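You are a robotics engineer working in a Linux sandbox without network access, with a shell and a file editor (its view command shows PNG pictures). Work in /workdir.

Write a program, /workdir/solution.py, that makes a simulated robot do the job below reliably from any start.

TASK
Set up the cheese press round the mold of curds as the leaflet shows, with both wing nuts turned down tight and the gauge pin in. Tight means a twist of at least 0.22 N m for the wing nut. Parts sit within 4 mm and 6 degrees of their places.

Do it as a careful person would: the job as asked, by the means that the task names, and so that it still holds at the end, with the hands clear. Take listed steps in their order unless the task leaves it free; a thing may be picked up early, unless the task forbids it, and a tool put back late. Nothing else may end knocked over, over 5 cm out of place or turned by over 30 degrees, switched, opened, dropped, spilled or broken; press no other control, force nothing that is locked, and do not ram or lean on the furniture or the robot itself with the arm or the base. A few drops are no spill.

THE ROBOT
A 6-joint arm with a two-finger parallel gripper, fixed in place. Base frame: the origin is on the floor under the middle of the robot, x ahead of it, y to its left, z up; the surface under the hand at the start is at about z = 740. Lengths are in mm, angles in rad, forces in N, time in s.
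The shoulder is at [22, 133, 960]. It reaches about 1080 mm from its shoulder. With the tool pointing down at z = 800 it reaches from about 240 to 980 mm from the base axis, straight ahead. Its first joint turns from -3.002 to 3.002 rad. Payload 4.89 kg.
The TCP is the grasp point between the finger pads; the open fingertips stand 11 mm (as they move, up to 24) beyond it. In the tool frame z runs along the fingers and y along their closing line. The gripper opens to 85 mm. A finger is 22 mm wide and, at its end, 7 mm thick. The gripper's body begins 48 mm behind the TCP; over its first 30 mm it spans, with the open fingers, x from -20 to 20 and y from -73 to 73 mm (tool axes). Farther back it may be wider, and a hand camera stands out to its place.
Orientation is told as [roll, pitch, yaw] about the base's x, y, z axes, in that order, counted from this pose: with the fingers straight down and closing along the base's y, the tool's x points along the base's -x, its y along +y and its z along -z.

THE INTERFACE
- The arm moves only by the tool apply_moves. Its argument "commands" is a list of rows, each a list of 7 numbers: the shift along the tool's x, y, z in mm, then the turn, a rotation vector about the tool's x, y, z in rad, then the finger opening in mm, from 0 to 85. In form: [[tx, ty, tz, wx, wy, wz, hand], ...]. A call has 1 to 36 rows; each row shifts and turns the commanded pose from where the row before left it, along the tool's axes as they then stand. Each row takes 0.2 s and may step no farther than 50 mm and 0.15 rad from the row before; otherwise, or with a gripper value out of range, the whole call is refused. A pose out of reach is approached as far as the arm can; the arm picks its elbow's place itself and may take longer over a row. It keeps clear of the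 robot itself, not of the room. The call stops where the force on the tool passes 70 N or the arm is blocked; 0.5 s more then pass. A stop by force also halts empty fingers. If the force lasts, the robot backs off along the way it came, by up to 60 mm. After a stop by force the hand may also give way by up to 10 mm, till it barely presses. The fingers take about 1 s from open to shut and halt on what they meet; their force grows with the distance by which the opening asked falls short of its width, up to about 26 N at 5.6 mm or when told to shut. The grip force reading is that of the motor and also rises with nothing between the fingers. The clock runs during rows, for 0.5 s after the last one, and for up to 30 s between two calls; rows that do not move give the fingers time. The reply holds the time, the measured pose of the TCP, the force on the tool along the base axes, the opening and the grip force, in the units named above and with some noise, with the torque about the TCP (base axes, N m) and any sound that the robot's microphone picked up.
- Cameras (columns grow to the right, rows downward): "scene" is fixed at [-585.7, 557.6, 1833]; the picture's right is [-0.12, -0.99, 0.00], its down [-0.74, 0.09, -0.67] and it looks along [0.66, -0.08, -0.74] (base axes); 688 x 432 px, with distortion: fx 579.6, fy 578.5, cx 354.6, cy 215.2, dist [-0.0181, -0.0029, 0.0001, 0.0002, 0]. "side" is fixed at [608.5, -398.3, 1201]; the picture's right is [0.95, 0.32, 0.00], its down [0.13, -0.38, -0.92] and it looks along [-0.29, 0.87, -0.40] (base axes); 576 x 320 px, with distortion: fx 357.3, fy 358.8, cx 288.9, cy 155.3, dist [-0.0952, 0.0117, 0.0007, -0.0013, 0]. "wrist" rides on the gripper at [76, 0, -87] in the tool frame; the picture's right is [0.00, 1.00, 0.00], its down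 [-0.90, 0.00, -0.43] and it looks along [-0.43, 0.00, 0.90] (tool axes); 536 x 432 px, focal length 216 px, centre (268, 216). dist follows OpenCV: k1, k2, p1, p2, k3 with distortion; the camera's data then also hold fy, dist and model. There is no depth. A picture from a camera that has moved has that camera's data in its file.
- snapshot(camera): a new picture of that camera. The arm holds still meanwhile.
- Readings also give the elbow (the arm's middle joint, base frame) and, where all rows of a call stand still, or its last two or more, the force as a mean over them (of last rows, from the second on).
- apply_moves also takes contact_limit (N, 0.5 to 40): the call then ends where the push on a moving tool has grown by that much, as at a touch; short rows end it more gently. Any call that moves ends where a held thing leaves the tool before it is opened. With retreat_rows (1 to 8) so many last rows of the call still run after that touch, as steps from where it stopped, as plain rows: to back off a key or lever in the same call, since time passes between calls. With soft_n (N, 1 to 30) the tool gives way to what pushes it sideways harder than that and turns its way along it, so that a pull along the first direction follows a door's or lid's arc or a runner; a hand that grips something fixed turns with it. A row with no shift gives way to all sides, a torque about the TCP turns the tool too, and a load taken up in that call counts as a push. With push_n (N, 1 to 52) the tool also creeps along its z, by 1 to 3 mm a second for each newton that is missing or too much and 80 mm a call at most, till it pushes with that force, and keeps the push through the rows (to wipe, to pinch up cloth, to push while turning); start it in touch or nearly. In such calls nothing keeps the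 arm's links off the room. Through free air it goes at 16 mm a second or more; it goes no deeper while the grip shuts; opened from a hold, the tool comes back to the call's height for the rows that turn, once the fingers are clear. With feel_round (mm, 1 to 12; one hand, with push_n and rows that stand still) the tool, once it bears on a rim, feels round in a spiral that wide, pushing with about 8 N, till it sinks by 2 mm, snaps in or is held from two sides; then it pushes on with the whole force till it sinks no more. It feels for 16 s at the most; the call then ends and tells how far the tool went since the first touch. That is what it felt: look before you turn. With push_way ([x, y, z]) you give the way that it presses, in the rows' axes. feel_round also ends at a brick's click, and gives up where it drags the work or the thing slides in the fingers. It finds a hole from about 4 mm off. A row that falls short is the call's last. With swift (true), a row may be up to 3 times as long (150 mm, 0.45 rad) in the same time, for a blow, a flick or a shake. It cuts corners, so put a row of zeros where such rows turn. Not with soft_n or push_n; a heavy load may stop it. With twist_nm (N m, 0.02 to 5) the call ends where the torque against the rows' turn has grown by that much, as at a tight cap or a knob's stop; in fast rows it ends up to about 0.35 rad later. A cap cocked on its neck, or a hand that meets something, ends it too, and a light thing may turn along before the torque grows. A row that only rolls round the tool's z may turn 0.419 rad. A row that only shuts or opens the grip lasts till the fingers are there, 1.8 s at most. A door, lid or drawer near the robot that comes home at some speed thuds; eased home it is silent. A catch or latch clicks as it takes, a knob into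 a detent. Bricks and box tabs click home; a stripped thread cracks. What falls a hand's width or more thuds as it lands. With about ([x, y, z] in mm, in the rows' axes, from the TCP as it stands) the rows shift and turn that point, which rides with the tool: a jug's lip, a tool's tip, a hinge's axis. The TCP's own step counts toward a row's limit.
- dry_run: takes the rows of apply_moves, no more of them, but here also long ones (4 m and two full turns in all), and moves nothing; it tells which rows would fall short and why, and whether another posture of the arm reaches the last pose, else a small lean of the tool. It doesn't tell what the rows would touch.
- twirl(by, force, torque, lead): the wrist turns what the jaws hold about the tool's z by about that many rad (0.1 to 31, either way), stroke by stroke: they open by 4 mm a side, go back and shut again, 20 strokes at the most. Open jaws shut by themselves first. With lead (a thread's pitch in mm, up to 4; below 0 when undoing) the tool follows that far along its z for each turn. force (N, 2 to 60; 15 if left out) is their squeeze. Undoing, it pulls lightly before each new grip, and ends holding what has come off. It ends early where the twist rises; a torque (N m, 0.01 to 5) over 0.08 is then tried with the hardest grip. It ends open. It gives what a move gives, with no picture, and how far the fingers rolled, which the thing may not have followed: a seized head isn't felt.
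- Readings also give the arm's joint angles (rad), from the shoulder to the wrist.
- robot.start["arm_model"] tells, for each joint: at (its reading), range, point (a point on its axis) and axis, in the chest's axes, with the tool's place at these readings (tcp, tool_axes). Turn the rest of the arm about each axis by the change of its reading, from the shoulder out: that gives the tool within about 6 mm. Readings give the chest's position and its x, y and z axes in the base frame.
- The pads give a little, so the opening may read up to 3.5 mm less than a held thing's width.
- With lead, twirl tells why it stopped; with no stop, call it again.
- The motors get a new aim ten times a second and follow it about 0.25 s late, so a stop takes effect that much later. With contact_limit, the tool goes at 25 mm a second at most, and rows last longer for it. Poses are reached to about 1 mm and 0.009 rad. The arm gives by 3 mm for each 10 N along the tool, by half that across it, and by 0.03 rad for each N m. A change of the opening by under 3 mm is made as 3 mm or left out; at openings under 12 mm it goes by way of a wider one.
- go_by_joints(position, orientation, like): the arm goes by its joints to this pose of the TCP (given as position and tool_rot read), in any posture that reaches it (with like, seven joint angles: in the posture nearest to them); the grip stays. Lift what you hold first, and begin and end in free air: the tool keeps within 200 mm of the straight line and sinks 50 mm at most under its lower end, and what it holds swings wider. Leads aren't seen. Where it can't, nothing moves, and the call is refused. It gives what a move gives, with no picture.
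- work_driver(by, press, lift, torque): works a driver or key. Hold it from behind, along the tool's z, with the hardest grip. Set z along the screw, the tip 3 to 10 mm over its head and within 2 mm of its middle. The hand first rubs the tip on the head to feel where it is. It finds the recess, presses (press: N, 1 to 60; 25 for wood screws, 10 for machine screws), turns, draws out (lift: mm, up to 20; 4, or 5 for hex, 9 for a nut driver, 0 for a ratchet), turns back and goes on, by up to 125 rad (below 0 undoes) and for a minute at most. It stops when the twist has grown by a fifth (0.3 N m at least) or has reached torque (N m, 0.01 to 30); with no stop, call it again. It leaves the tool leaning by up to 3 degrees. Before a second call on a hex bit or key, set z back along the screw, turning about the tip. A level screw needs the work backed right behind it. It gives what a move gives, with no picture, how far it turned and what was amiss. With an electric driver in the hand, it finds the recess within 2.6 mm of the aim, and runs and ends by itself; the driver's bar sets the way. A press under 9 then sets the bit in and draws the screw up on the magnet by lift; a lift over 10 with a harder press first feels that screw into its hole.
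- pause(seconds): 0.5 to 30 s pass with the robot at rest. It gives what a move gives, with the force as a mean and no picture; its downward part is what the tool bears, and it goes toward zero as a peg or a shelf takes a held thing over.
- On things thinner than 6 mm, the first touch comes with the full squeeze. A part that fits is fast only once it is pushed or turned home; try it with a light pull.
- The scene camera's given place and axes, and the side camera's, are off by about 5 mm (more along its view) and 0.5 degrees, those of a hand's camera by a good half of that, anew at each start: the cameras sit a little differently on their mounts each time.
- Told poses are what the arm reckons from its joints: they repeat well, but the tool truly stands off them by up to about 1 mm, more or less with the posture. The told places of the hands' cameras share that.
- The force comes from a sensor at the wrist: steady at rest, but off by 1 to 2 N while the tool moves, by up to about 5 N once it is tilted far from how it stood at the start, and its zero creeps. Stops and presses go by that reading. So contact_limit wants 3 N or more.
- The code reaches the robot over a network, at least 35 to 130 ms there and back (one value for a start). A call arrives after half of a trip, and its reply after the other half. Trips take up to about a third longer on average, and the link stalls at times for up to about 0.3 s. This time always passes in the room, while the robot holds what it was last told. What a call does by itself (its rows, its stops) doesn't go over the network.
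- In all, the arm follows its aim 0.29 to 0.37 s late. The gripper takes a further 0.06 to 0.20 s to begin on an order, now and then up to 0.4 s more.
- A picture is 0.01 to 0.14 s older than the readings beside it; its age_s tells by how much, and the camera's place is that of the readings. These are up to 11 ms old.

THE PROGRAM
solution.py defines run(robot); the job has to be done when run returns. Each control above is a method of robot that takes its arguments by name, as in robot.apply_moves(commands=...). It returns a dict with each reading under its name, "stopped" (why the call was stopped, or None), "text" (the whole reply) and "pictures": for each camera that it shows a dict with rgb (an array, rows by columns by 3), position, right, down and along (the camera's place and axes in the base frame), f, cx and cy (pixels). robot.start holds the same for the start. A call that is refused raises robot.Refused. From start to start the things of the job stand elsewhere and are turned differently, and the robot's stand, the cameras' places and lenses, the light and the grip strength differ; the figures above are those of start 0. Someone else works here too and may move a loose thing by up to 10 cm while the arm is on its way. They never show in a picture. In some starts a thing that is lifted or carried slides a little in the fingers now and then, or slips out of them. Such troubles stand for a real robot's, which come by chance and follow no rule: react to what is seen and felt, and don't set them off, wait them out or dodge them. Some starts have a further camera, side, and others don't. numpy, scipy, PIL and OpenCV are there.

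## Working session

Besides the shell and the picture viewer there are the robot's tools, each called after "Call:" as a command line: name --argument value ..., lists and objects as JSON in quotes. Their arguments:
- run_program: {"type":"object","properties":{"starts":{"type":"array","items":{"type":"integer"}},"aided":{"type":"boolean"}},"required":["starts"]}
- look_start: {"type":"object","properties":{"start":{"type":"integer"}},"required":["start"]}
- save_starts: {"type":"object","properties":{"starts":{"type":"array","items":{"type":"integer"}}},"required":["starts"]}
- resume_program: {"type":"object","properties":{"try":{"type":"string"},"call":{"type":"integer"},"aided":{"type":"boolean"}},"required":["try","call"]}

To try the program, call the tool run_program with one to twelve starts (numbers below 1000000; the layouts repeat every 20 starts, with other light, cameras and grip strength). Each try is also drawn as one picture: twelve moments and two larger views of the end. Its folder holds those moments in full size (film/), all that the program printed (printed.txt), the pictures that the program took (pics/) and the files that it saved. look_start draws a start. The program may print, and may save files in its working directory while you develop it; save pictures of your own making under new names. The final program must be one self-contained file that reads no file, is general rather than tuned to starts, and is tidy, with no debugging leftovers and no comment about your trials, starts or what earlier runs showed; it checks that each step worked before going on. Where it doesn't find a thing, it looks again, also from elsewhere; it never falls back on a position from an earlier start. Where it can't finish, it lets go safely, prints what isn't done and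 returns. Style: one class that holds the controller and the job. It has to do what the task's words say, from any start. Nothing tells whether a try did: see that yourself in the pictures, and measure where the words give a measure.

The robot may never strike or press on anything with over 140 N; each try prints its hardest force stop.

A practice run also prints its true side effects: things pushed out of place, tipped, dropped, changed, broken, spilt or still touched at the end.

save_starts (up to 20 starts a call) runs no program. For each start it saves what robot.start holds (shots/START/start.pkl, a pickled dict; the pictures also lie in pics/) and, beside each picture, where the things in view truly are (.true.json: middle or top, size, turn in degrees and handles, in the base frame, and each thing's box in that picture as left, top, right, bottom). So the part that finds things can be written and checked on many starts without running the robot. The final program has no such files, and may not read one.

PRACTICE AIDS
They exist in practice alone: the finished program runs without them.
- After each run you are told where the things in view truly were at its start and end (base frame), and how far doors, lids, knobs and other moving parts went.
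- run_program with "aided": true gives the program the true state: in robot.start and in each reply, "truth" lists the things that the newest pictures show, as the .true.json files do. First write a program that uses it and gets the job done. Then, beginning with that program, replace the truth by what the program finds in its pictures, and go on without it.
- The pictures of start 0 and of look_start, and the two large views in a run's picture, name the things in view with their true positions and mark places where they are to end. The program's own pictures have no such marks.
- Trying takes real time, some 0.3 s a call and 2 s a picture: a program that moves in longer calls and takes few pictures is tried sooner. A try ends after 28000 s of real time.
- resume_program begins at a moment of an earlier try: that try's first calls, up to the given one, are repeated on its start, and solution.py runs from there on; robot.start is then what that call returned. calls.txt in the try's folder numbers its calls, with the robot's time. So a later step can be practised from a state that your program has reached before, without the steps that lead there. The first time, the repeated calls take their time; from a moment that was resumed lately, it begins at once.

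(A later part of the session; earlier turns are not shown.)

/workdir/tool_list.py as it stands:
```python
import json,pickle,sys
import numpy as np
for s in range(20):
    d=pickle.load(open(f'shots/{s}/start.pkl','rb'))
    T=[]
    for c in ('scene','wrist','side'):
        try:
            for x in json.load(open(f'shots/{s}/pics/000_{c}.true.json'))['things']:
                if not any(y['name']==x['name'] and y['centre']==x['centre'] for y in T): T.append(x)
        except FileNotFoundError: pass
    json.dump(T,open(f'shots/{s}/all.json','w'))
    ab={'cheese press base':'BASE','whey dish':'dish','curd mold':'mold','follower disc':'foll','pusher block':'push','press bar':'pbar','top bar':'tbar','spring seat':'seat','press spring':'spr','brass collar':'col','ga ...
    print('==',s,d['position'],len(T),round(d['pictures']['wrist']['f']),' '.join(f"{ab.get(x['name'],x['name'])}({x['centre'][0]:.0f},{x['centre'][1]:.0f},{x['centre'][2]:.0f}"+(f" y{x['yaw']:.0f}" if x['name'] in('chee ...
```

View /workdir/pics/m_b.png

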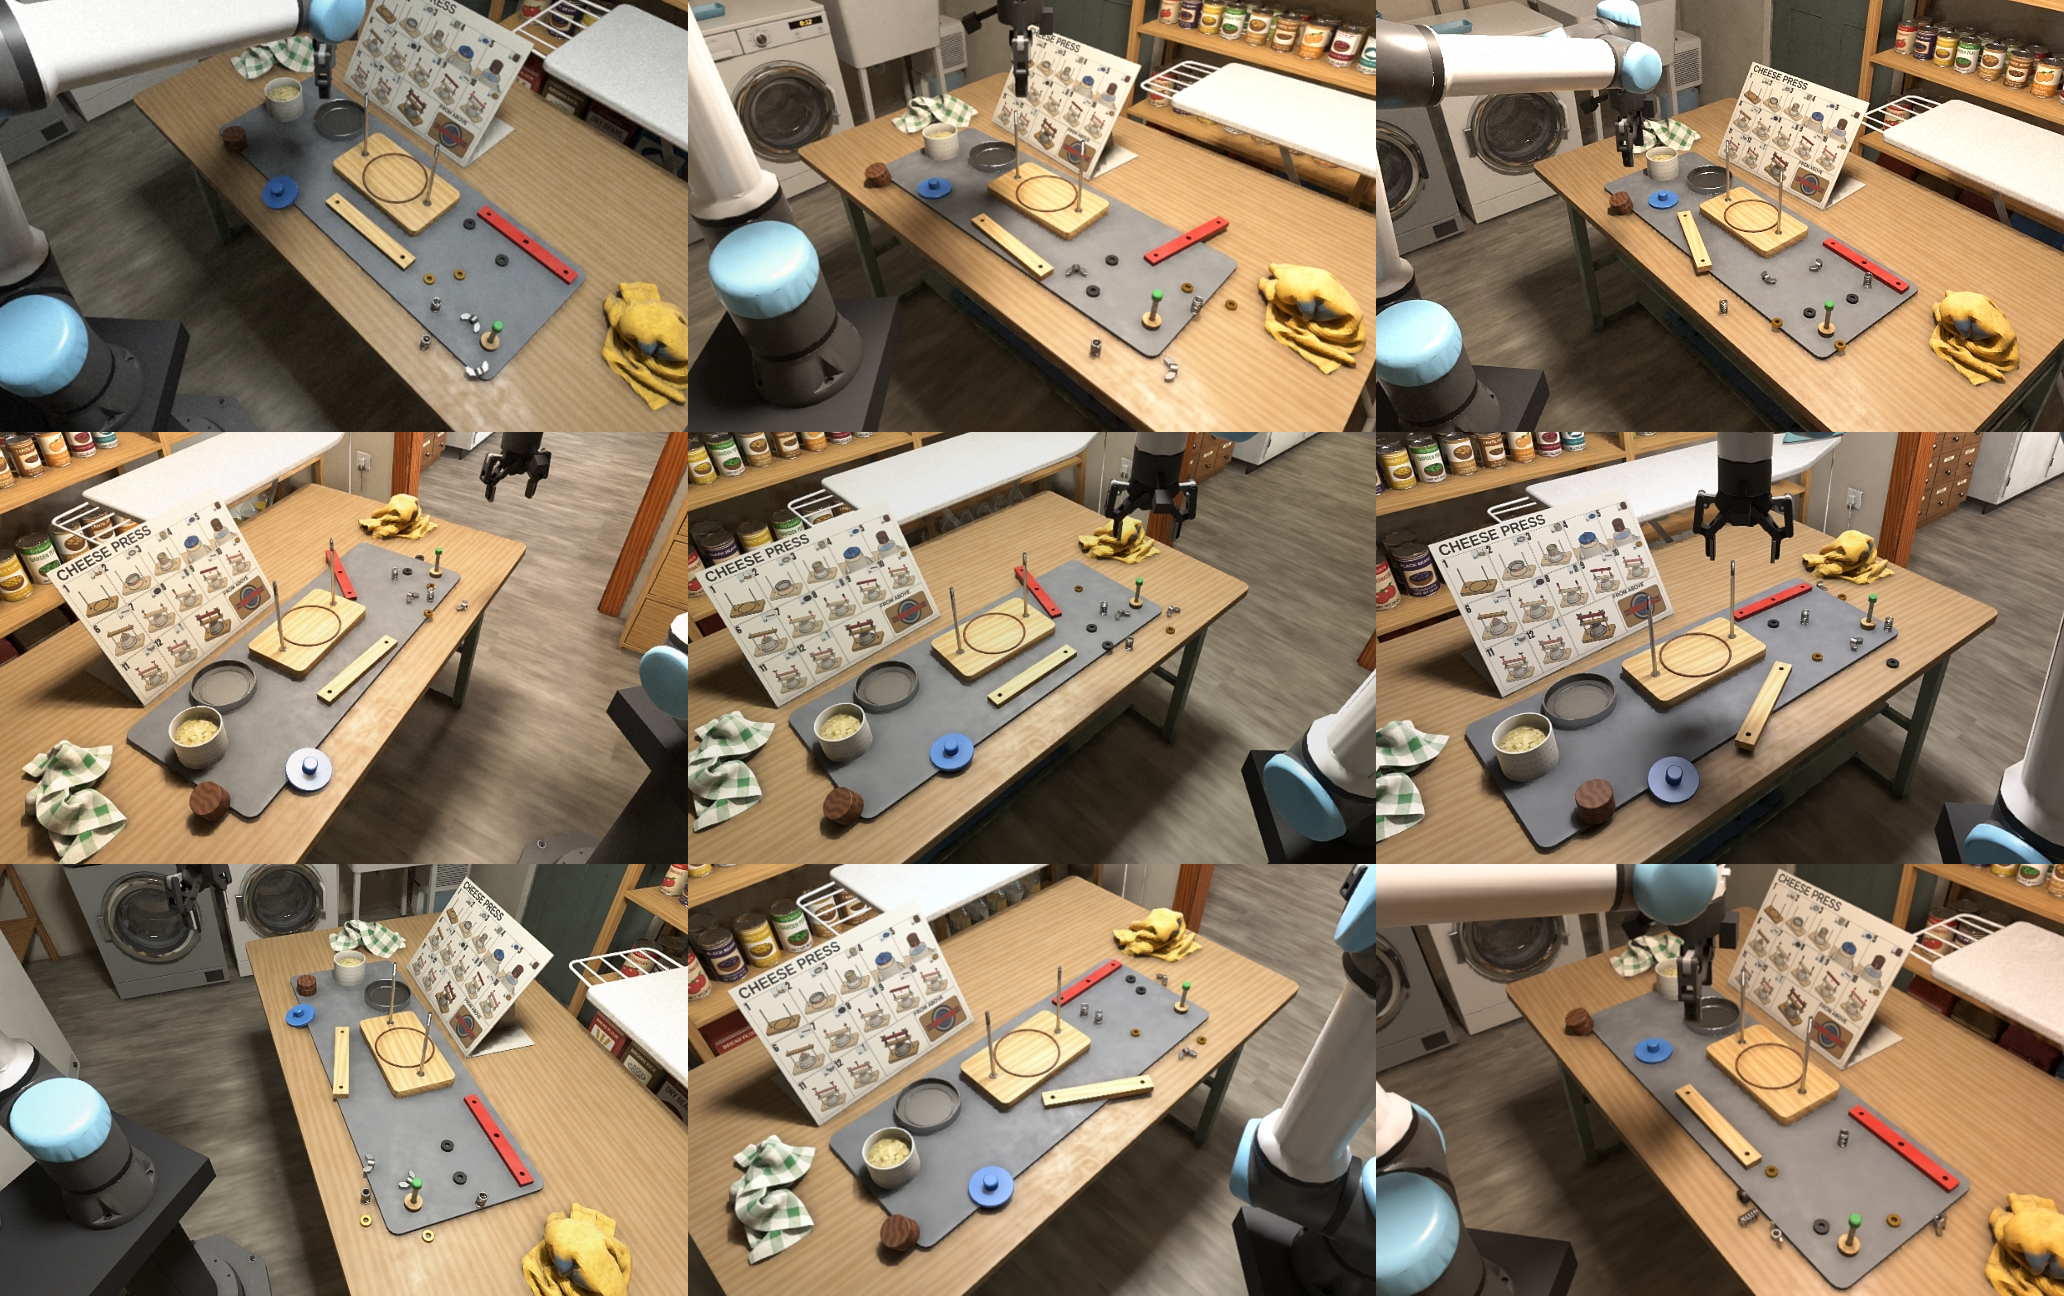

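```bash
cd /workdir; cat > solution.py <<'E'
import numpy as np, os, time
from scipy.spatial.transform import Rotation as Rot
R0=np.diag([-1.,1.,-1.])
def Rof(rpy): return Rot.from_euler('xyz',rpy).as_matrix()@R0
class C:
    def __init__(s,robot):
        s.r=robot; s.last=robot.start; s.g=85
    def pose(s): return np.array(s.last['position'],float),Rof(s.last['tool_rot'])
    def go(s,p,R,g=None,**kw):
        p0,Ra=s.pose(); p=np.array(p,float)
        if g is not None: s.g=g
        rv=Rot.from_matrix(Ra.T@R).as_rotvec()
        n=int(max(1,np.ceil(np.linalg.norm(p-p0)/40),np.ceil(np.linalg.norm(rv)/0.14)))
        rows=[]
        for i in range(n):
            Ri=Ra@Rot.from_rotvec(rv*i/n).as_matrix()
            rows.append([*(Ri.T@(p-p0)/n),*(rv/n),s.g])
        s.last=s.r.apply_moves(commands=[[float(x) for x in r] for r in rows],**kw)
        print('go',np.round(p,1),s.last['position'],s.last['tool_rot'],s.last['stopped'],list(s.last['pictures']))
def run(robot):
    print(os.getcwd(),os.listdir('.'),os.path.exists('/workdir/tool_list.py'),[a for a in dir(robot) if a[0]!='_'])
    c=C(robot)
    u=np.array([.7071,-.7071,0]);v=np.array([.7071,.7071,0]);z=np.array([0,0,1.])
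    B=np.array([361,530,0.])
    for du,dv,h,pit in ((-100,20,1060,-0.5),(-200,70,1010,-0.5),(-100,70,1010,-0.5),(0,70,1020,-0.5),(-200,90,900,-0.5)):
        R=Rot.from_euler('z',np.pi/4).as_matrix()@Rot.from_euler('y',pit).as_matrix()@R0
        c.go(B+du*u+dv*v+h*z,R)
        r=robot.snapshot(camera='wrist')
    print(c.last['text']); print(r['text']); print({k:v for k,v in r.items() if k not in('pictures','text')}); print({k:v for k,v in r['pictures']['wrist'].items() if k!='rgb'})
E
```

```text
(no output)
```

Call:
run_program --starts '[0]'

```text
start 0: the program ran to its end; ended at 10 s after 10 calls; force stops 0; side effects: none; picture: runs/002_start0/film.png
truly, at the start (base frame, mm): cheese press base middle [361.0, 530.0, 853.0], turned -45.0 degrees; whey dish middle [230.0, 725.0, 763.0], turned -45.0 degrees; curd mold middle [88.0, 767.0, 784.0], turned -45.0 degrees; follower disc middle [103.0, 568.0, 766.0], turned 113.0 degrees; pusher block middle [-17.0, 686.0, 771.0], turned -63.0 degrees; press bar middle [254.0, 463.0, 760.0], turned 130.0 degrees; top bar middle [626.0, 385.0, 758.0], turned -45.0 degrees; spring seat middle [402.0, 254.0, 756.0], turned -137.0 degrees; press spring middle [615.0, 130.0, 756.0], turned 123.0 degrees; brass collar middle [477.0, 257.0, 756.0], turned -87.0 degrees; spring seat middle [496.0, 325.0, 756.0], turned 73.0 degrees; press spring middle [392.0, 183.0, 749.0], turned 135.0 degrees; brass collar middle [617.0, 275.0, 756.0], turned -102.0 degrees; gauge pin middle [530.0, 170.0, 792.0], turned -45.0 degrees; wing nut middle [504.0, 99.0, 750.0], turned 66.0 degrees; wing nut middle [519.0, 371.0, 760.0], turned 90.0 degrees
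truly, at the end (base frame, mm): cheese press base middle [361.0, 530.0, 853.0], turned -45.0 degrees; whey dish middle [230.0, 725.0, 763.0], turned -45.0 degrees; curd mold middle [88.0, 767.0, 784.0], turned -45.0 degrees; follower disc middle [103.0, 568.0, 766.0], turned 113.0 degrees; pusher block middle [-17.0, 686.0, 771.0], turned -63.0 degrees; press bar middle [254.0, 463.0, 760.0], turned 130.0 degrees; top bar middle [626.0, 385.0, 758.0], turned -45.0 degrees; spring seat middle [402.0, 254.0, 756.0], turned -137.0 degrees; press spring middle [615.0, 130.0, 756.0], turned 123.0 degrees; brass collar middle [477.0, 257.0, 756.0], turned -87.0 degrees; spring seat middle [496.0, 325.0, 756.0], turned 73.0 degrees; press spring middle [392.0, 183.0, 749.0], turned 135.0 degrees; brass collar middle [617.0, 275.0, 756.0], turned -102.0 degrees; gauge pin middle [530.0, 170.0, 792.0], turned -45.0 degrees; wing nut middle [504.0, 99.0, 750.0], turned 66.0 degrees; wing nut middle [519.0, 371.0, 760.0], turned 90.0 degrees
/workdir/runs/002_start0 ['.link', 'solution.py', 'printed.txt', 'pics'] True ['Refused', 'start']
go [ 304.4  614.9 1060. ] [303.5, 614.7, 1059.9] [-0.002, -0.498, 0.782] None []
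go [ 269.1  720.9 1010. ] [268.8, 721.0, 1010.4] [0.001, -0.501, 0.789] None []
go [ 339.8  650.2 1010. ] [339.5, 650.3, 1010.3] [0.005, -0.501, 0.787] None []
go [ 410.5  579.5 1020. ] [411.1, 579.5, 1020.1] [0.003, -0.503, 0.78] None []
go [283.2 735.1 900. ] [283.1, 734.1, 899.1] [-0.002, -0.497, 0.787] None []
clock: 9.6
position: [283.1, 734.1, 899.1]
tool_rot: [-0.002, -0.497, 0.787]
ft_force: [0.1, -0.6, 0.1]
torque: [0.07, 0.03, 0.05]
grip_width: 85.3
grip_force: 0.1
joint angles: [1.155, 0.634, 0.0, 1.581, 2.684, 1.745, 0.326]
elbow: [154.8, 232.8, 1301.9]
joints allow a turn about the tool's z of: [2.618, -3.316]
chest position: [-0.0, 0.0, 959.9]
chest axes: [[1.0, 0.0001, 0.0], [-0.0001, 1.0, 0.0], [0.0, 0.0, 1.0]]
taken
{'stopped': None, 'taken': ''}
{'position': array([206.1, 657.9, 937.3]), 'right': array([-0.7077,  0.7065, -0.0033]), 'down': array([0.4133, 0.4176, 0.8091]), 'along': array([ 0.5731,  0.5713, -0.5876]), 'f': 215.9, 'cx': 268.0, 'cy': 216.0, 'age_s': 0.025}
```

```bash
cd /workdir; ls runs/002_start0 runs/002_start0/pics; cat runs/002_start0/calls.txt; python3 -c "
import cv2,numpy as np,glob
f=sorted(glob.glob('runs/002_start0/pics/*wrist.png'))
print(f)
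ims=[cv2.resize(cv2.imread(x)[:300],None,fx=2,fy=2,interpolation=cv2.INTER_CUBIC) for x in f][-5:]
cv2.imwrite('pics/l.png',np.vstack([np.hstack(ims[1:3]),np.hstack(ims[3:5])]))
"
```

```text
runs/002_start0:
calls.txt
film
film.png
pics
printed.txt
solution.py

runs/002_start0/pics:
000_scene.json
000_scene.png
000_side.json
000_side.png
000_wrist.json
000_wrist.png
002_wrist.json
002_wrist.png
004_wrist.json
004_wrist.png
007_wrist.json
007_wrist.png
009_wrist.json
009_wrist.png
011_wrist.json
011_wrist.png
1 3.0 s apply_moves
2 3.0 s snapshot
3 4.7 s apply_moves
4 4.7 s snapshot
5 6.1 s apply_moves
6 6.2 s snapshot
7 7.6 s apply_moves
8 7.6 s snapshot
9 9.6 s apply_moves
10 9.6 s snapshot
['runs/002_start0/pics/000_wrist.png', 'runs/002_start0/pics/002_wrist.png', 'runs/002_start0/pics/004_wrist.png', 'runs/002_start0/pics/007_wrist.png', 'runs/002_start0/pics/009_wrist.png', 'runs/002_start0/pics/011_wrist.png']
```

View /workdir/pics/l.png

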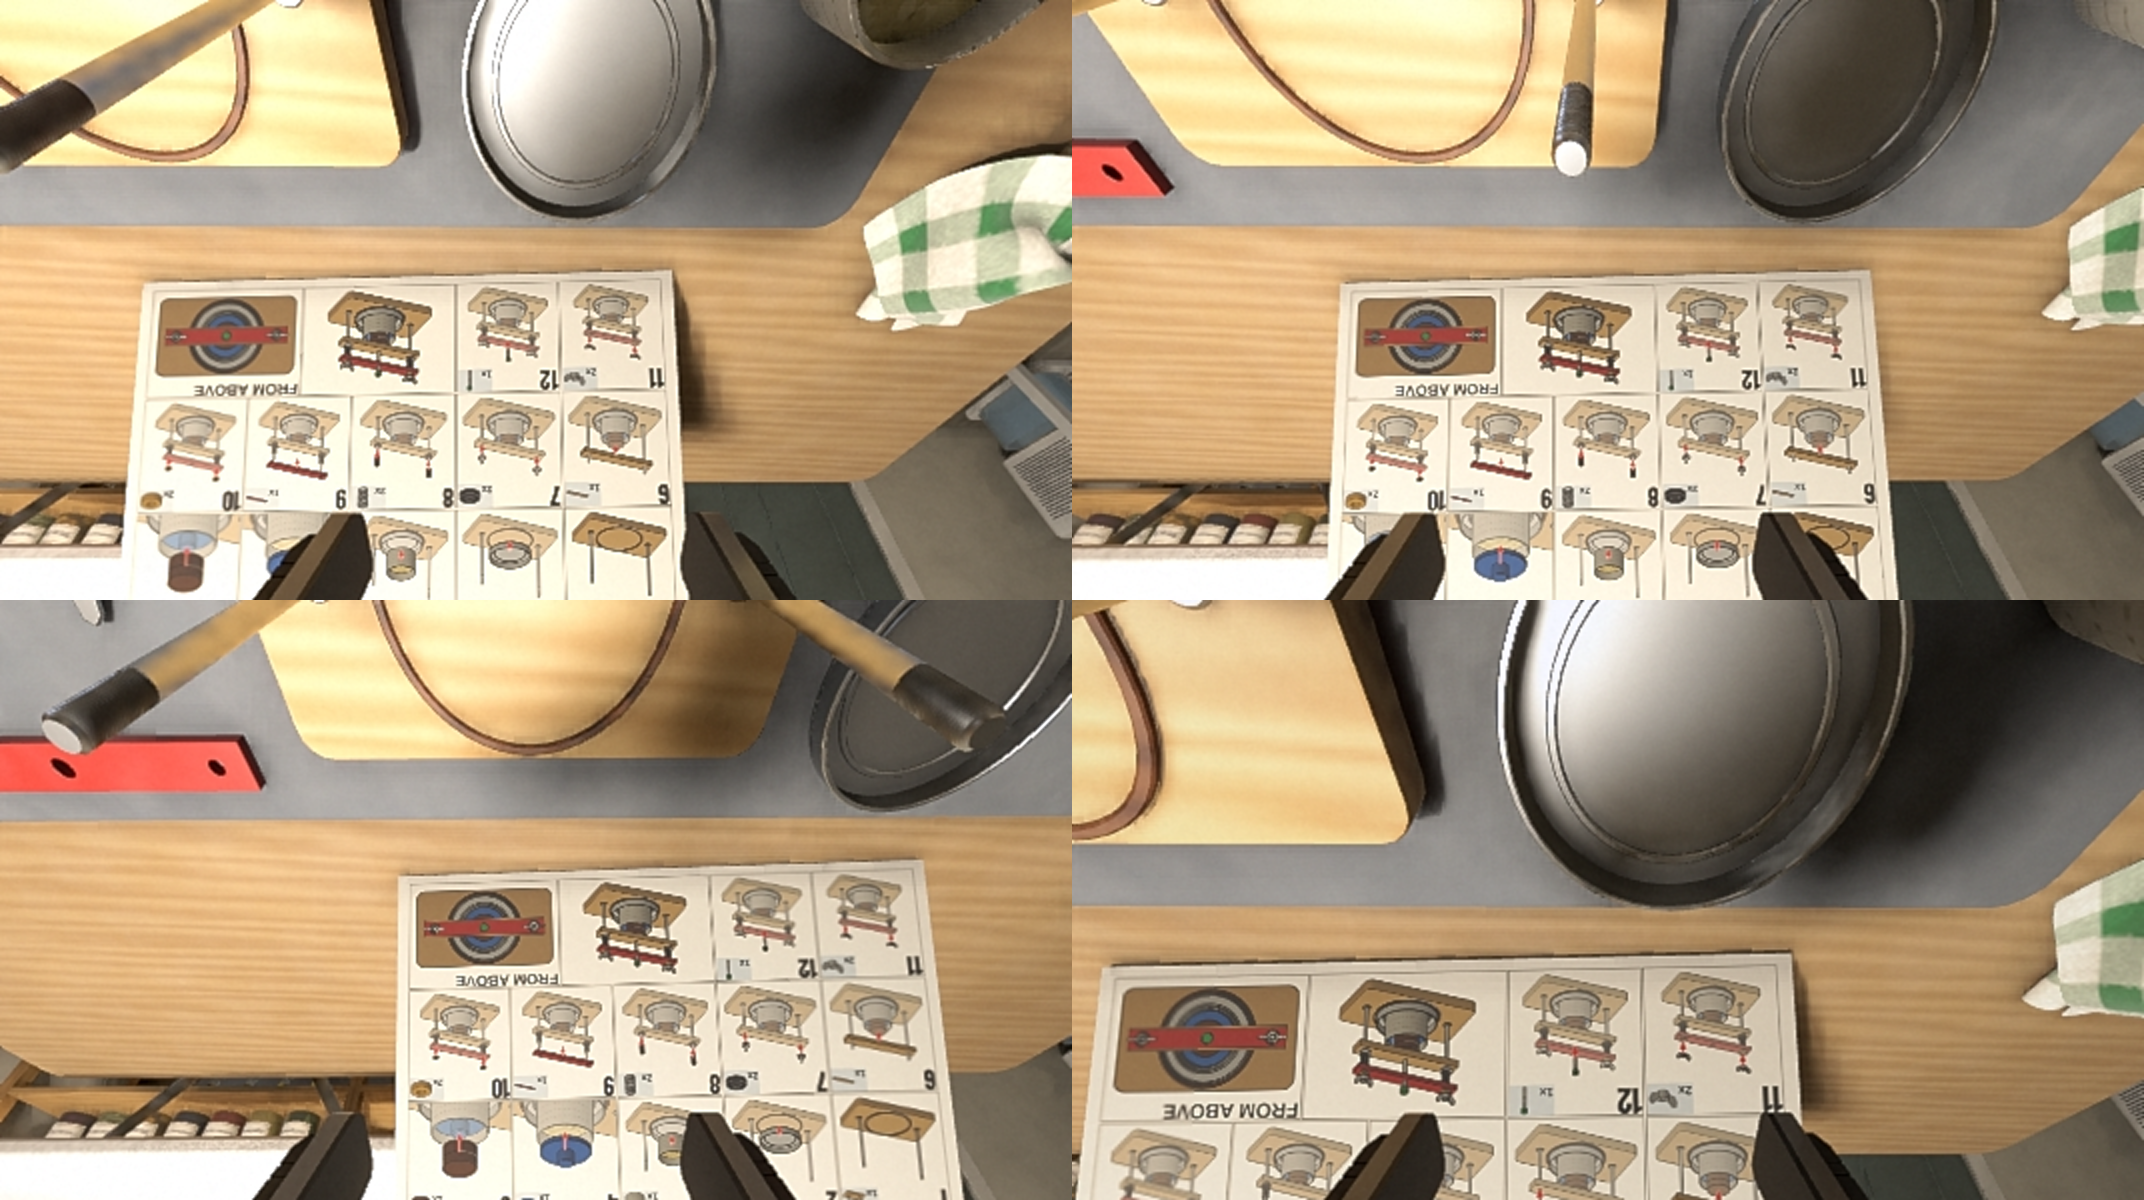

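```bash
cd /workdir; cat > geo.py <<'E'
import json,cv2,numpy as np
def load(p):
    p=p.replace('.png','')
    c=json.load(open(p+'.json')); c['rgb']=cv2.imread(p+'.png')[:,:,::-1].copy()
    for k in('position','right','down','along'): c[k]=np.array(c[k],float)
    return c
def ray(c,uv):
    uv=np.array(uv,float).reshape(-1,2)
    K=np.array([[c['f'],0,c['cx']],[0,c.get('fy',c['f']),c['cy']],[0,0,1]])
    n=cv2.undistortPoints(uv.reshape(-1,1,2),K,np.array(c.get('dist',[0]*5),float)).reshape(-1,2)
    d=n[:,:1]*c['right']+n[:,1:]*c['down']+c['along']
    return d/np.linalg.norm(d,axis=1,keepdims=True)
def hit(c,uv,z):
    d=ray(c,uv); return c['position']+d*((z-c['position'][2])/d[:,2:])
def proj(c,P):
    P=np.array(P,float).reshape(-1,3)-c['position']
    x=P@c['right']/(P@c['along']);y=P@c['down']/(P@c['along'])
    if 'dist' in c:
        k1,k2,p1,p2,k3=c['dist'];r=x*x+y*y;f=1+k1*r+k2*r*r+k3*r**3
        x,y=x*f+2*p1*x*y+p2*(r+2*x*x),y*f+p1*(r+2*y*y)+2*p2*x*y
    return np.c_[c['f']*x+c['cx'],c.get('fy',c['f'])*y+c['cy']]
def tri(obs):
    A=np.zeros((3,3));b=np.zeros(3)
    for c,uv in obs:
        d=ray(c,uv)[0];M=np.eye(3)-np.outer(d,d);A+=M;b+=M@c['position']
    return np.linalg.solve(A,b)
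E
python3 -c "
from geo import *
c=[load('runs/002_start0/pics/%03d_wrist'%i) for i in (4,7,9,11)]
u=np.array([.7071,-.7071,0]);v=np.array([.7071,.7071,0]);B=np.array([361,530,0.])
def f(P): print(P.round(),(P-B)@u,(P-B)@v)
f(tri([(c[0],(143/2,283/2)),(c[1],(268/2,283/2)),(c[2],(399/2,276/2)),(c[3],(31/2,366/2))]))
f(tri([(c[0],(672/2,270/2)),(c[1],(798/2,270/2)),(c[2],(924/2,260/2)),(c[3],(720/2,352/2))]))
f(tri([(c[0],(665/2,492/2)),(c[1],(798/2,492/2)),(c[2],(930/2,1082/2-300))]))
f(tri([(c[0],(232/2,500/2)),(c[1],(1436/2-536,500/2)),(c[2],(500/2,1090/2-300))]))
"
```

```text
[563. 573. 749.] 112.3081671737933 172.93583416660212
[257. 864. 746.] -309.3831956505552 162.9719228565228
[328. 919. 896.] -298.79395067359445 251.48769548329327
[564. 692. 899.] 28.791150509453974 258.0960106317701
```

```bash
cd /workdir; python3 - <<'E'
s=open('solution.py').read()
s=s[:s.index('def run')]
open('dev.py','w').write(s)
open('solution.py','w').write(s+'''
CAM=np.array([76,0,-87.])
def Rt(yaw,pit=0): return Rot.from_euler('z',yaw).as_matrix()@Rot.from_euler('y',pit).as_matrix()@R0
def run(robot):
    c=C(robot)
    u=np.array([.7071,-.7071,0]);v=np.array([.7071,.7071,0]);z=np.array([0,0,1.])
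    B=np.array([361,530,0.])
    R=Rt(np.pi/4,-0.6)
    c.go(B+100*v+1100*z,R)
    up=0.5*v+0.866*z; n=-0.866*v+0.5*z
    for k,(t,us) in enumerate(((250,(40,-100,-230)),(170,(-230,-100,40)),(90,(40,-100,-230)))):
        for du in us:
            P=B+du*u+168*v+745*z+t*up+145*n
            c.go(P-R@CAM,R); robot.snapshot(camera='wrist')
''')
E
```

```text
(no output)
```

Call:
run_program --starts '[0]'

```text
start 0: the program ran to its end; ended at 17 s after 19 calls; force stops 0; side effects: cheese base is still touched; picture: runs/003_start0/film.png
truly, at the start (base frame, mm): cheese press base middle [361.0, 530.0, 853.0], turned -45.0 degrees; whey dish middle [230.0, 725.0, 763.0], turned -45.0 degrees; curd mold middle [88.0, 767.0, 784.0], turned -45.0 degrees; follower disc middle [103.0, 568.0, 766.0], turned 113.0 degrees; pusher block middle [-17.0, 686.0, 771.0], turned -63.0 degrees; press bar middle [254.0, 463.0, 760.0], turned 130.0 degrees; top bar middle [626.0, 385.0, 758.0], turned -45.0 degrees; spring seat middle [402.0, 254.0, 756.0], turned -137.0 degrees; press spring middle [615.0, 130.0, 756.0], turned 123.0 degrees; brass collar middle [477.0, 257.0, 756.0], turned -87.0 degrees; spring seat middle [496.0, 325.0, 756.0], turned 73.0 degrees; press spring middle [392.0, 183.0, 749.0], turned 135.0 degrees; brass collar middle [617.0, 275.0, 756.0], turned -102.0 degrees; gauge pin middle [530.0, 170.0, 792.0], turned -45.0 degrees; wing nut middle [504.0, 99.0, 750.0], turned 66.0 degrees; wing nut middle [519.0, 371.0, 760.0], turned 90.0 degrees
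truly, at the end (base frame, mm): cheese press base middle [325.0, 582.0, 853.0], turned -42.0 degrees; whey dish middle [207.0, 748.0, 763.0], turned -43.0 degrees; curd mold middle [88.0, 767.0, 784.0], turned -45.0 degrees; follower disc middle [102.0, 568.0, 766.0], turned 113.0 degrees; pusher block middle [-17.0, 686.0, 771.0], turned -63.0 degrees; press bar middle [254.0, 463.0, 760.0], turned 130.0 degrees; top bar middle [626.0, 386.0, 758.0], turned -45.0 degrees; spring seat middle [402.0, 254.0, 756.0], turned -137.0 degrees; press spring middle [615.0, 130.0, 756.0], turned 123.0 degrees; brass collar middle [476.0, 258.0, 756.0], turned -87.0 degrees; spring seat middle [496.0, 325.0, 756.0], turned 73.0 degrees; press spring middle [392.0, 183.0, 749.0], turned 135.0 degrees; brass collar middle [617.0, 275.0, 756.0], turned -102.0 degrees; gauge pin middle [530.0, 170.0, 792.0], turned -45.0 degrees; wing nut middle [504.0, 99.0, 750.0], turned 67.0 degrees; wing nut middle [519.0, 371.0, 761.0], turned 90.0 degrees
go [ 431.7  600.7 1100. ] [431.3, 600.3, 1099.8] [0.0, -0.601, 0.787] None []
go [ 586.8  699.2 1005.1] [587.4, 699.4, 1005.0] [-0.002, -0.595, 0.787] None []
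go [ 487.8  798.2 1005.1] [487.9, 798.5, 1005.4] [0.004, -0.602, 0.784] None []
go [ 395.8  890.1 1005.1] [396.4, 890.4, 1004.7] [-0.001, -0.6, 0.782] None []
go [367.6 861.8 935.8] [367.3, 862.1, 935.8] [-0.002, -0.602, 0.782] None []
go [459.5 769.9 935.8] [460.3, 770.0, 935.7] [0.0, -0.602, 0.791] None []
go [558.5 670.9 935.8] [558.8, 671.0, 935.7] [0.001, -0.6, 0.785] None []
go [530.2 642.6 866.5] [529.4, 641.7, 866.4] [0.001, -0.602, 0.783] None []
go [431.2 741.6 866.5] [495.8, 678.2, 869.2] [0.0, -0.602, 0.783] stopped in row 4: the arm was blocked; the commanded pose is now the measured one []
go [339.3 833.5 866.5] [445.3, 732.3, 876.0] [0.0, -0.613, 0.78] stopped in row 4: the arm was blocked (forearm on something outside); the commanded pose is now the measured one []
```

View /workdir/runs/003_start0/film.png

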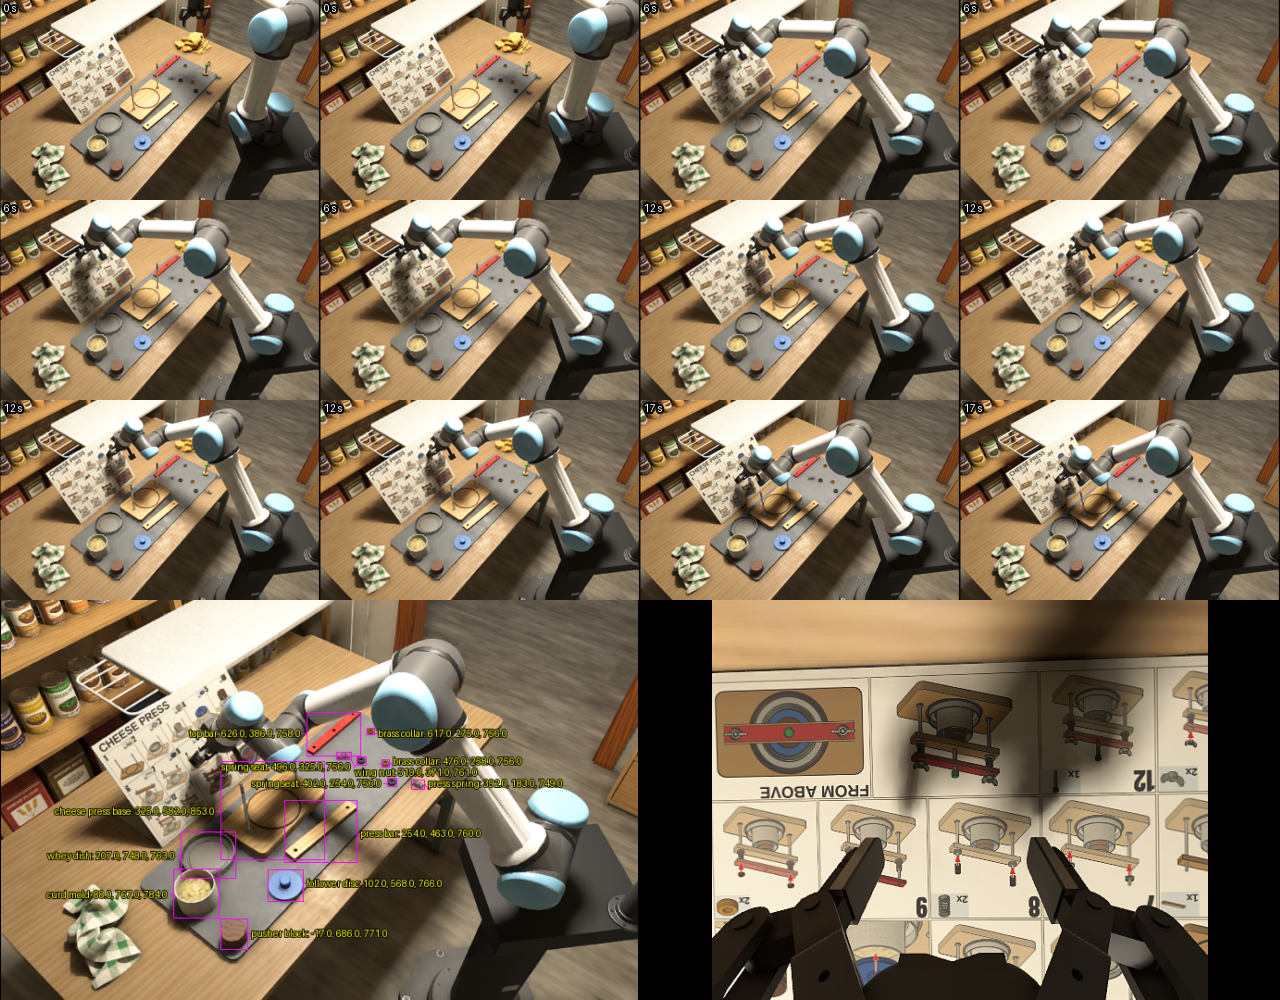

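```bash
cd /workdir; ls runs/003_start0/film; python3 -c "
import cv2,numpy as np,glob
f=sorted(glob.glob('runs/003_start0/pics/*wrist.png'))[1:]
ims=[cv2.resize(cv2.imread(x)[:290,30:506][::-1,::-1],None,fx=2,fy=2,interpolation=cv2.INTER_CUBIC) for x in f]
cv2.imwrite('pics/l.png',np.vstack([np.hstack([ims[2],ims[0]]),np.hstack([ims[3],ims[5]]),np.hstack([ims[8],ims[6]])]))
"
```

```text
00_0s.png
01_0s.png
02_6s.png
03_6s.png
04_6s.png
05_6s.png
06_12s.png
07_12s.png
08_12s.png
09_12s.png
10_17s.png
11_17s.png
```

View /workdir/pics/l.png

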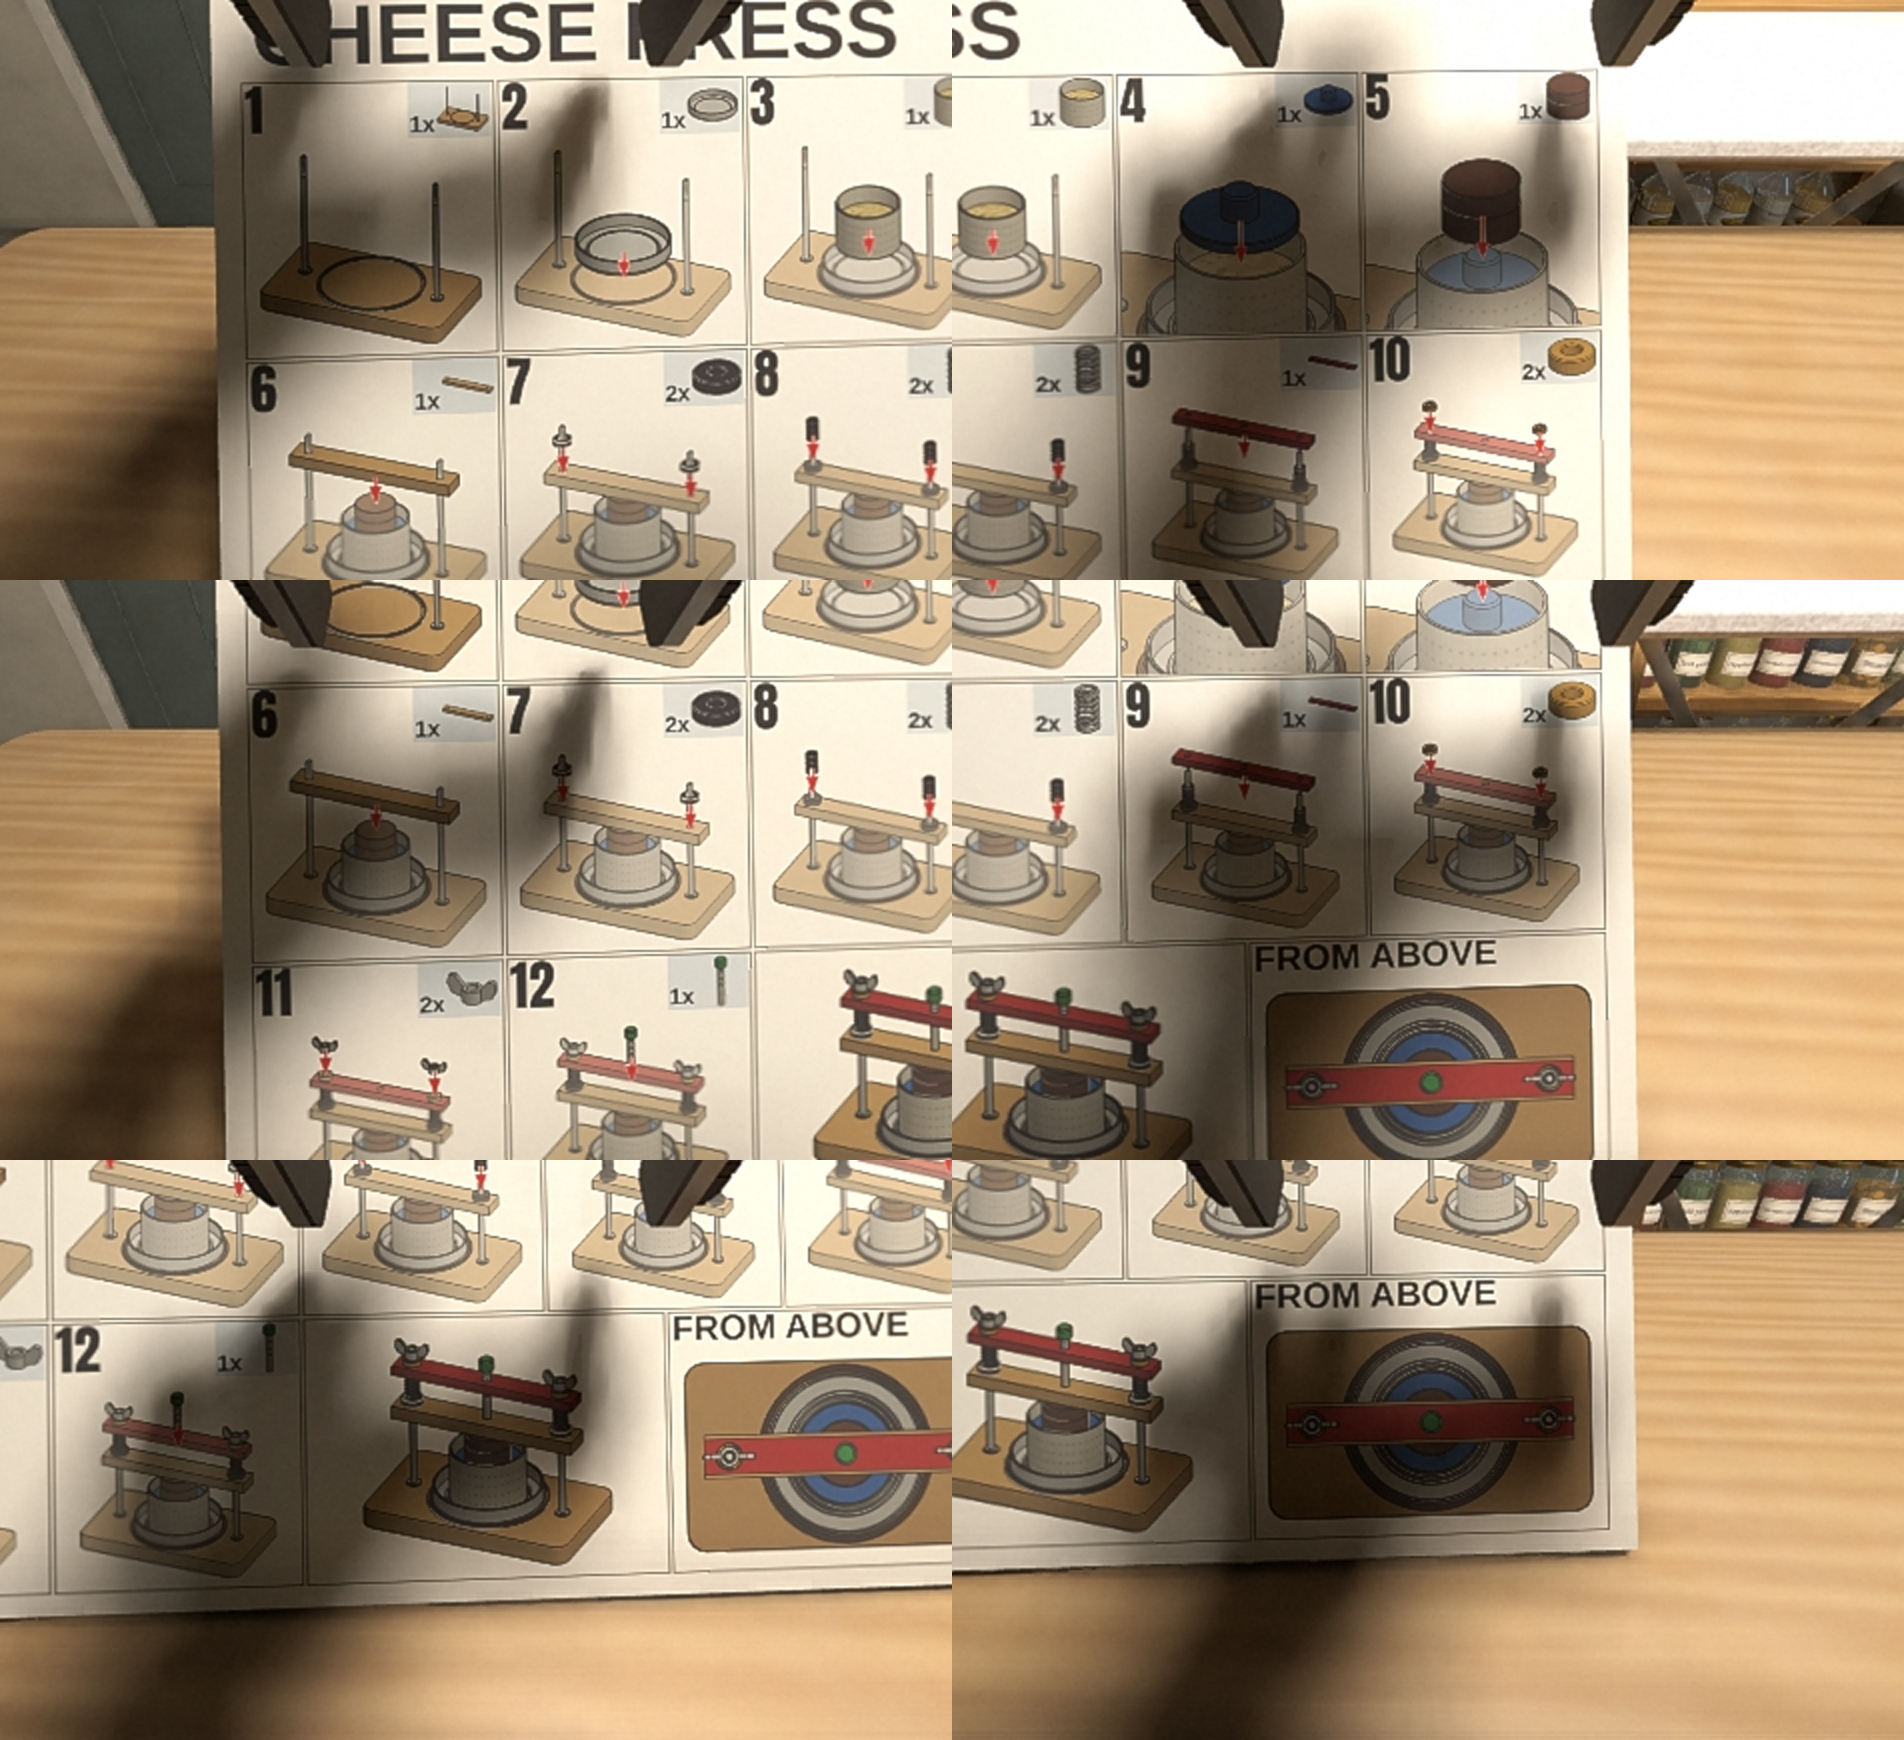

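```bash
cd /workdir; cat >> dev.py <<'E'
CAM=np.array([76,0,-87.])
def Rt(yaw,pit=0): return Rot.from_euler('z',yaw).as_matrix()@Rot.from_euler('y',pit).as_matrix()@R0
u=np.array([.7071,-.7071,0]);v=np.array([.7071,.7071,0]);z=np.array([0,0,1.])
E
cat dev.py > solution.py; cat >> solution.py <<'E'
def run(robot):
    c=C(robot)
    def look(P,yaw,h,off=76,pit=0):
        R=Rt(yaw,pit); P=np.array(P,float)
        c.go(P+h*z+R[:,0]*(-off),R); robot.snapshot(camera='wrist')
    y=np.pi/4
    c.go([519,272,900],Rt(0))
    for P,yaw in (([519,371,760],0),([496,325,760],0),([477,257,760],0),([392,183,749],0),([504,99,750],0),([615,130,765],0)):
        c.go([*c.pose()[0][:2],870],Rt(yaw))
        c.go([P[0]+76,P[1],870],Rt(yaw))
        look(P,yaw,35); look(P,yaw,35,0)
    c.go([615,130,880],Rt(0))
    look([530,170,830],0,35,0); look([530,170,830],0,35,76)
    look([626,385,764],0,100,0); look([626,385,764],y,45,40)
    c.go([600,350,1020],Rt(y))
    B=np.array([361,530,0.])
    look(B+95*u+954*z,y,30,0);look(B+95*u+954*z,y,30,76);look(B+954*z,y,30,76);look(B-95*u+954*z,y,30,76);look(B-95*u+954*z,y,30,0)
    c.go([200,700,1020],Rt(y))
    look([230,725,774],y,100,0);look([88,767,817],y,50,40);look([88,767,817],y,50,0)
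    look([-17,686,790],y,60,0);look([103,568,780],y,70,0);look([103,568,780],y,30,0)
    look([103,568,780],y,100,0);look([254,463,768],y,100,0);look([254,463,768],y,30,0)
E
```

```text
(no output)
```

Call:
run_program --starts '[0]'

```text
start 0: the program ran to its end; ended at 65 s after 76 calls; force stops 0; side effects: none; picture: runs/004_start0/film.png
truly, at the start (base frame, mm): cheese press base middle [361.0, 530.0, 853.0], turned -45.0 degrees; whey dish middle [230.0, 725.0, 763.0], turned -45.0 degrees; curd mold middle [88.0, 767.0, 784.0], turned -45.0 degrees; follower disc middle [103.0, 568.0, 766.0], turned 113.0 degrees; pusher block middle [-17.0, 686.0, 771.0], turned -63.0 degrees; press bar middle [254.0, 463.0, 760.0], turned 130.0 degrees; top bar middle [626.0, 385.0, 758.0], turned -45.0 degrees; spring seat middle [402.0, 254.0, 756.0], turned -137.0 degrees; press spring middle [615.0, 130.0, 756.0], turned 123.0 degrees; brass collar middle [477.0, 257.0, 756.0], turned -87.0 degrees; spring seat middle [496.0, 325.0, 756.0], turned 73.0 degrees; press spring middle [392.0, 183.0, 749.0], turned 135.0 degrees; brass collar middle [617.0, 275.0, 756.0], turned -102.0 degrees; gauge pin middle [530.0, 170.0, 792.0], turned -45.0 degrees; wing nut middle [504.0, 99.0, 750.0], turned 66.0 degrees; wing nut middle [519.0, 371.0, 760.0], turned 90.0 degrees
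truly, at the end (base frame, mm): cheese press base middle [345.0, 523.0, 853.0], turned -47.0 degrees; whey dish middle [222.0, 722.0, 763.0], turned -47.0 degrees; curd mold middle [82.0, 770.0, 784.0], turned -47.0 degrees; follower disc middle [89.0, 570.0, 766.0], turned 111.0 degrees; pusher block middle [-26.0, 693.0, 771.0], turned -65.0 degrees; press bar middle [236.0, 460.0, 760.0], turned 127.0 degrees; top bar middle [605.0, 368.0, 758.0], turned -47.0 degrees; spring seat middle [376.0, 245.0, 756.0], turned -140.0 degrees; press spring middle [615.0, 130.0, 756.0], turned 123.0 degrees; brass collar middle [451.0, 246.0, 756.0], turned -89.0 degrees; spring seat middle [472.0, 312.0, 756.0], turned 70.0 degrees; press spring middle [372.0, 180.0, 749.0], turned 134.0 degrees; brass collar middle [592.0, 258.0, 756.0], turned -104.0 degrees; gauge pin middle [500.0, 155.0, 792.0], turned -43.0 degrees; wing nut middle [473.0, 83.0, 750.0], turned 77.0 degrees; wing nut middle [497.0, 358.0, 761.0], turned 87.0 degrees
[]
go [477. 257. 795.] [477.2, 256.4, 795.4] [0.002, 0.001, -0.005] None []
go [477.2 256.4 870. ] [476.4, 257.2, 870.1] [-0.002, 0.002, 0.0] None []
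go [468. 183. 870.] [468.7, 182.9, 870.4] [0.0, 0.002, 0.0] None []
go [468. 183. 784.] [468.2, 182.4, 783.6] [-0.005, 0.0, 0.0] None []
go [392. 183. 784.] [392.4, 183.1, 784.3] [0.005, -0.005, 0.0] None []
go [392.4 183.1 870. ] [392.1, 182.9, 869.9] [-0.002, 0.003, 0.0] None []
go [580.  99. 870.] [580.4, 99.3, 870.0] [0.0, 0.003, 0.002] None []
go [580.  99. 785.] [580.1, 99.5, 785.2] [-0.002, -0.003, 0.001] None []
go [504.  99. 785.] [511.7, 96.5, 787.3] [0.007, 0.01, -0.051] None []
go [511.7  96.5 870. ] [502.4, 99.6, 867.2] [-0.009, -0.009, 0.049] None []
go [691. 130. 870.] [691.5, 130.2, 870.3] [0.005, 0.005, 0.007] None []
go [691. 130. 800.] [690.8, 129.7, 800.5] [-0.004, -0.004, -0.002] None []
go [615. 130. 800.] [615.6, 130.4, 799.5] [0.005, -0.007, -0.001] None []
go [615. 130. 880.] [615.2, 130.2, 880.0] [-0.006, 0.003, -0.002] None []
go [530. 170. 865.] [530.6, 170.1, 865.2] [0.004, 0.002, -0.002] None []
go [606. 170. 865.] [605.3, 169.8, 865.3] [-0.005, 0.003, -0.002] None []
go [626. 385. 864.] [625.3, 385.7, 864.5] [0.001, 0.002, 0.007] None []
go [654.3 413.3 809. ] [654.8, 412.9, 810.0] [-0.002, -0.002, 0.782] None []
go [ 600.  350. 1020.] [598.8, 349.3, 1019.1] [-0.002, -0.003, 0.78] None []
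go [428.2 462.8 984. ] [428.2, 462.4, 984.6] [-0.003, -0.002, 0.789] None []
go [481.9 516.6 984. ] [481.3, 517.0, 983.4] [0.003, 0.005, 0.789] None []
go [414.7 583.7 984. ] [415.3, 583.8, 985.0] [0.005, -0.002, 0.78] None []
go [347.6 650.9 984. ] [347.2, 650.9, 983.1] [-0.004, 0.002, 0.789] None []
go [293.8 597.2 984. ] [294.1, 596.3, 983.6] [-0.002, -0.002, 0.787] None []
go [ 200.  700. 1020.] [199.8, 700.0, 1020.7] [-0.003, 0.002, 0.789] None []
go [230. 725. 874.] [229.8, 726.3, 874.2] [0.003, -0.002, 0.782] None []
go [116.3 795.3 867. ] [116.7, 795.0, 867.3] [0.002, -0.003, 0.782] None []
go [ 88. 767. 867.] [87.7, 767.3, 867.4] [-0.002, 0.002, 0.791] None []
go [-17. 686. 850.] [-17.1, 686.0, 849.8] [0.004, -0.003, 0.782] None []
go [103. 568. 850.] [103.2, 568.4, 849.8] [0.0, -0.001, 0.783] None []
go [103. 568. 810.] [103.2, 567.6, 810.7] [-0.004, 0.0, 0.784] None []
go [103. 568. 880.] [103.3, 568.3, 880.0] [0.005, 0.003, 0.793] None []
go [254. 463. 868.] [253.8, 461.8, 868.5] [0.002, 0.006, 0.784] None []
go [254. 463. 798.] [253.9, 463.5, 798.2] [-0.005, -0.004, 0.784] None []
```

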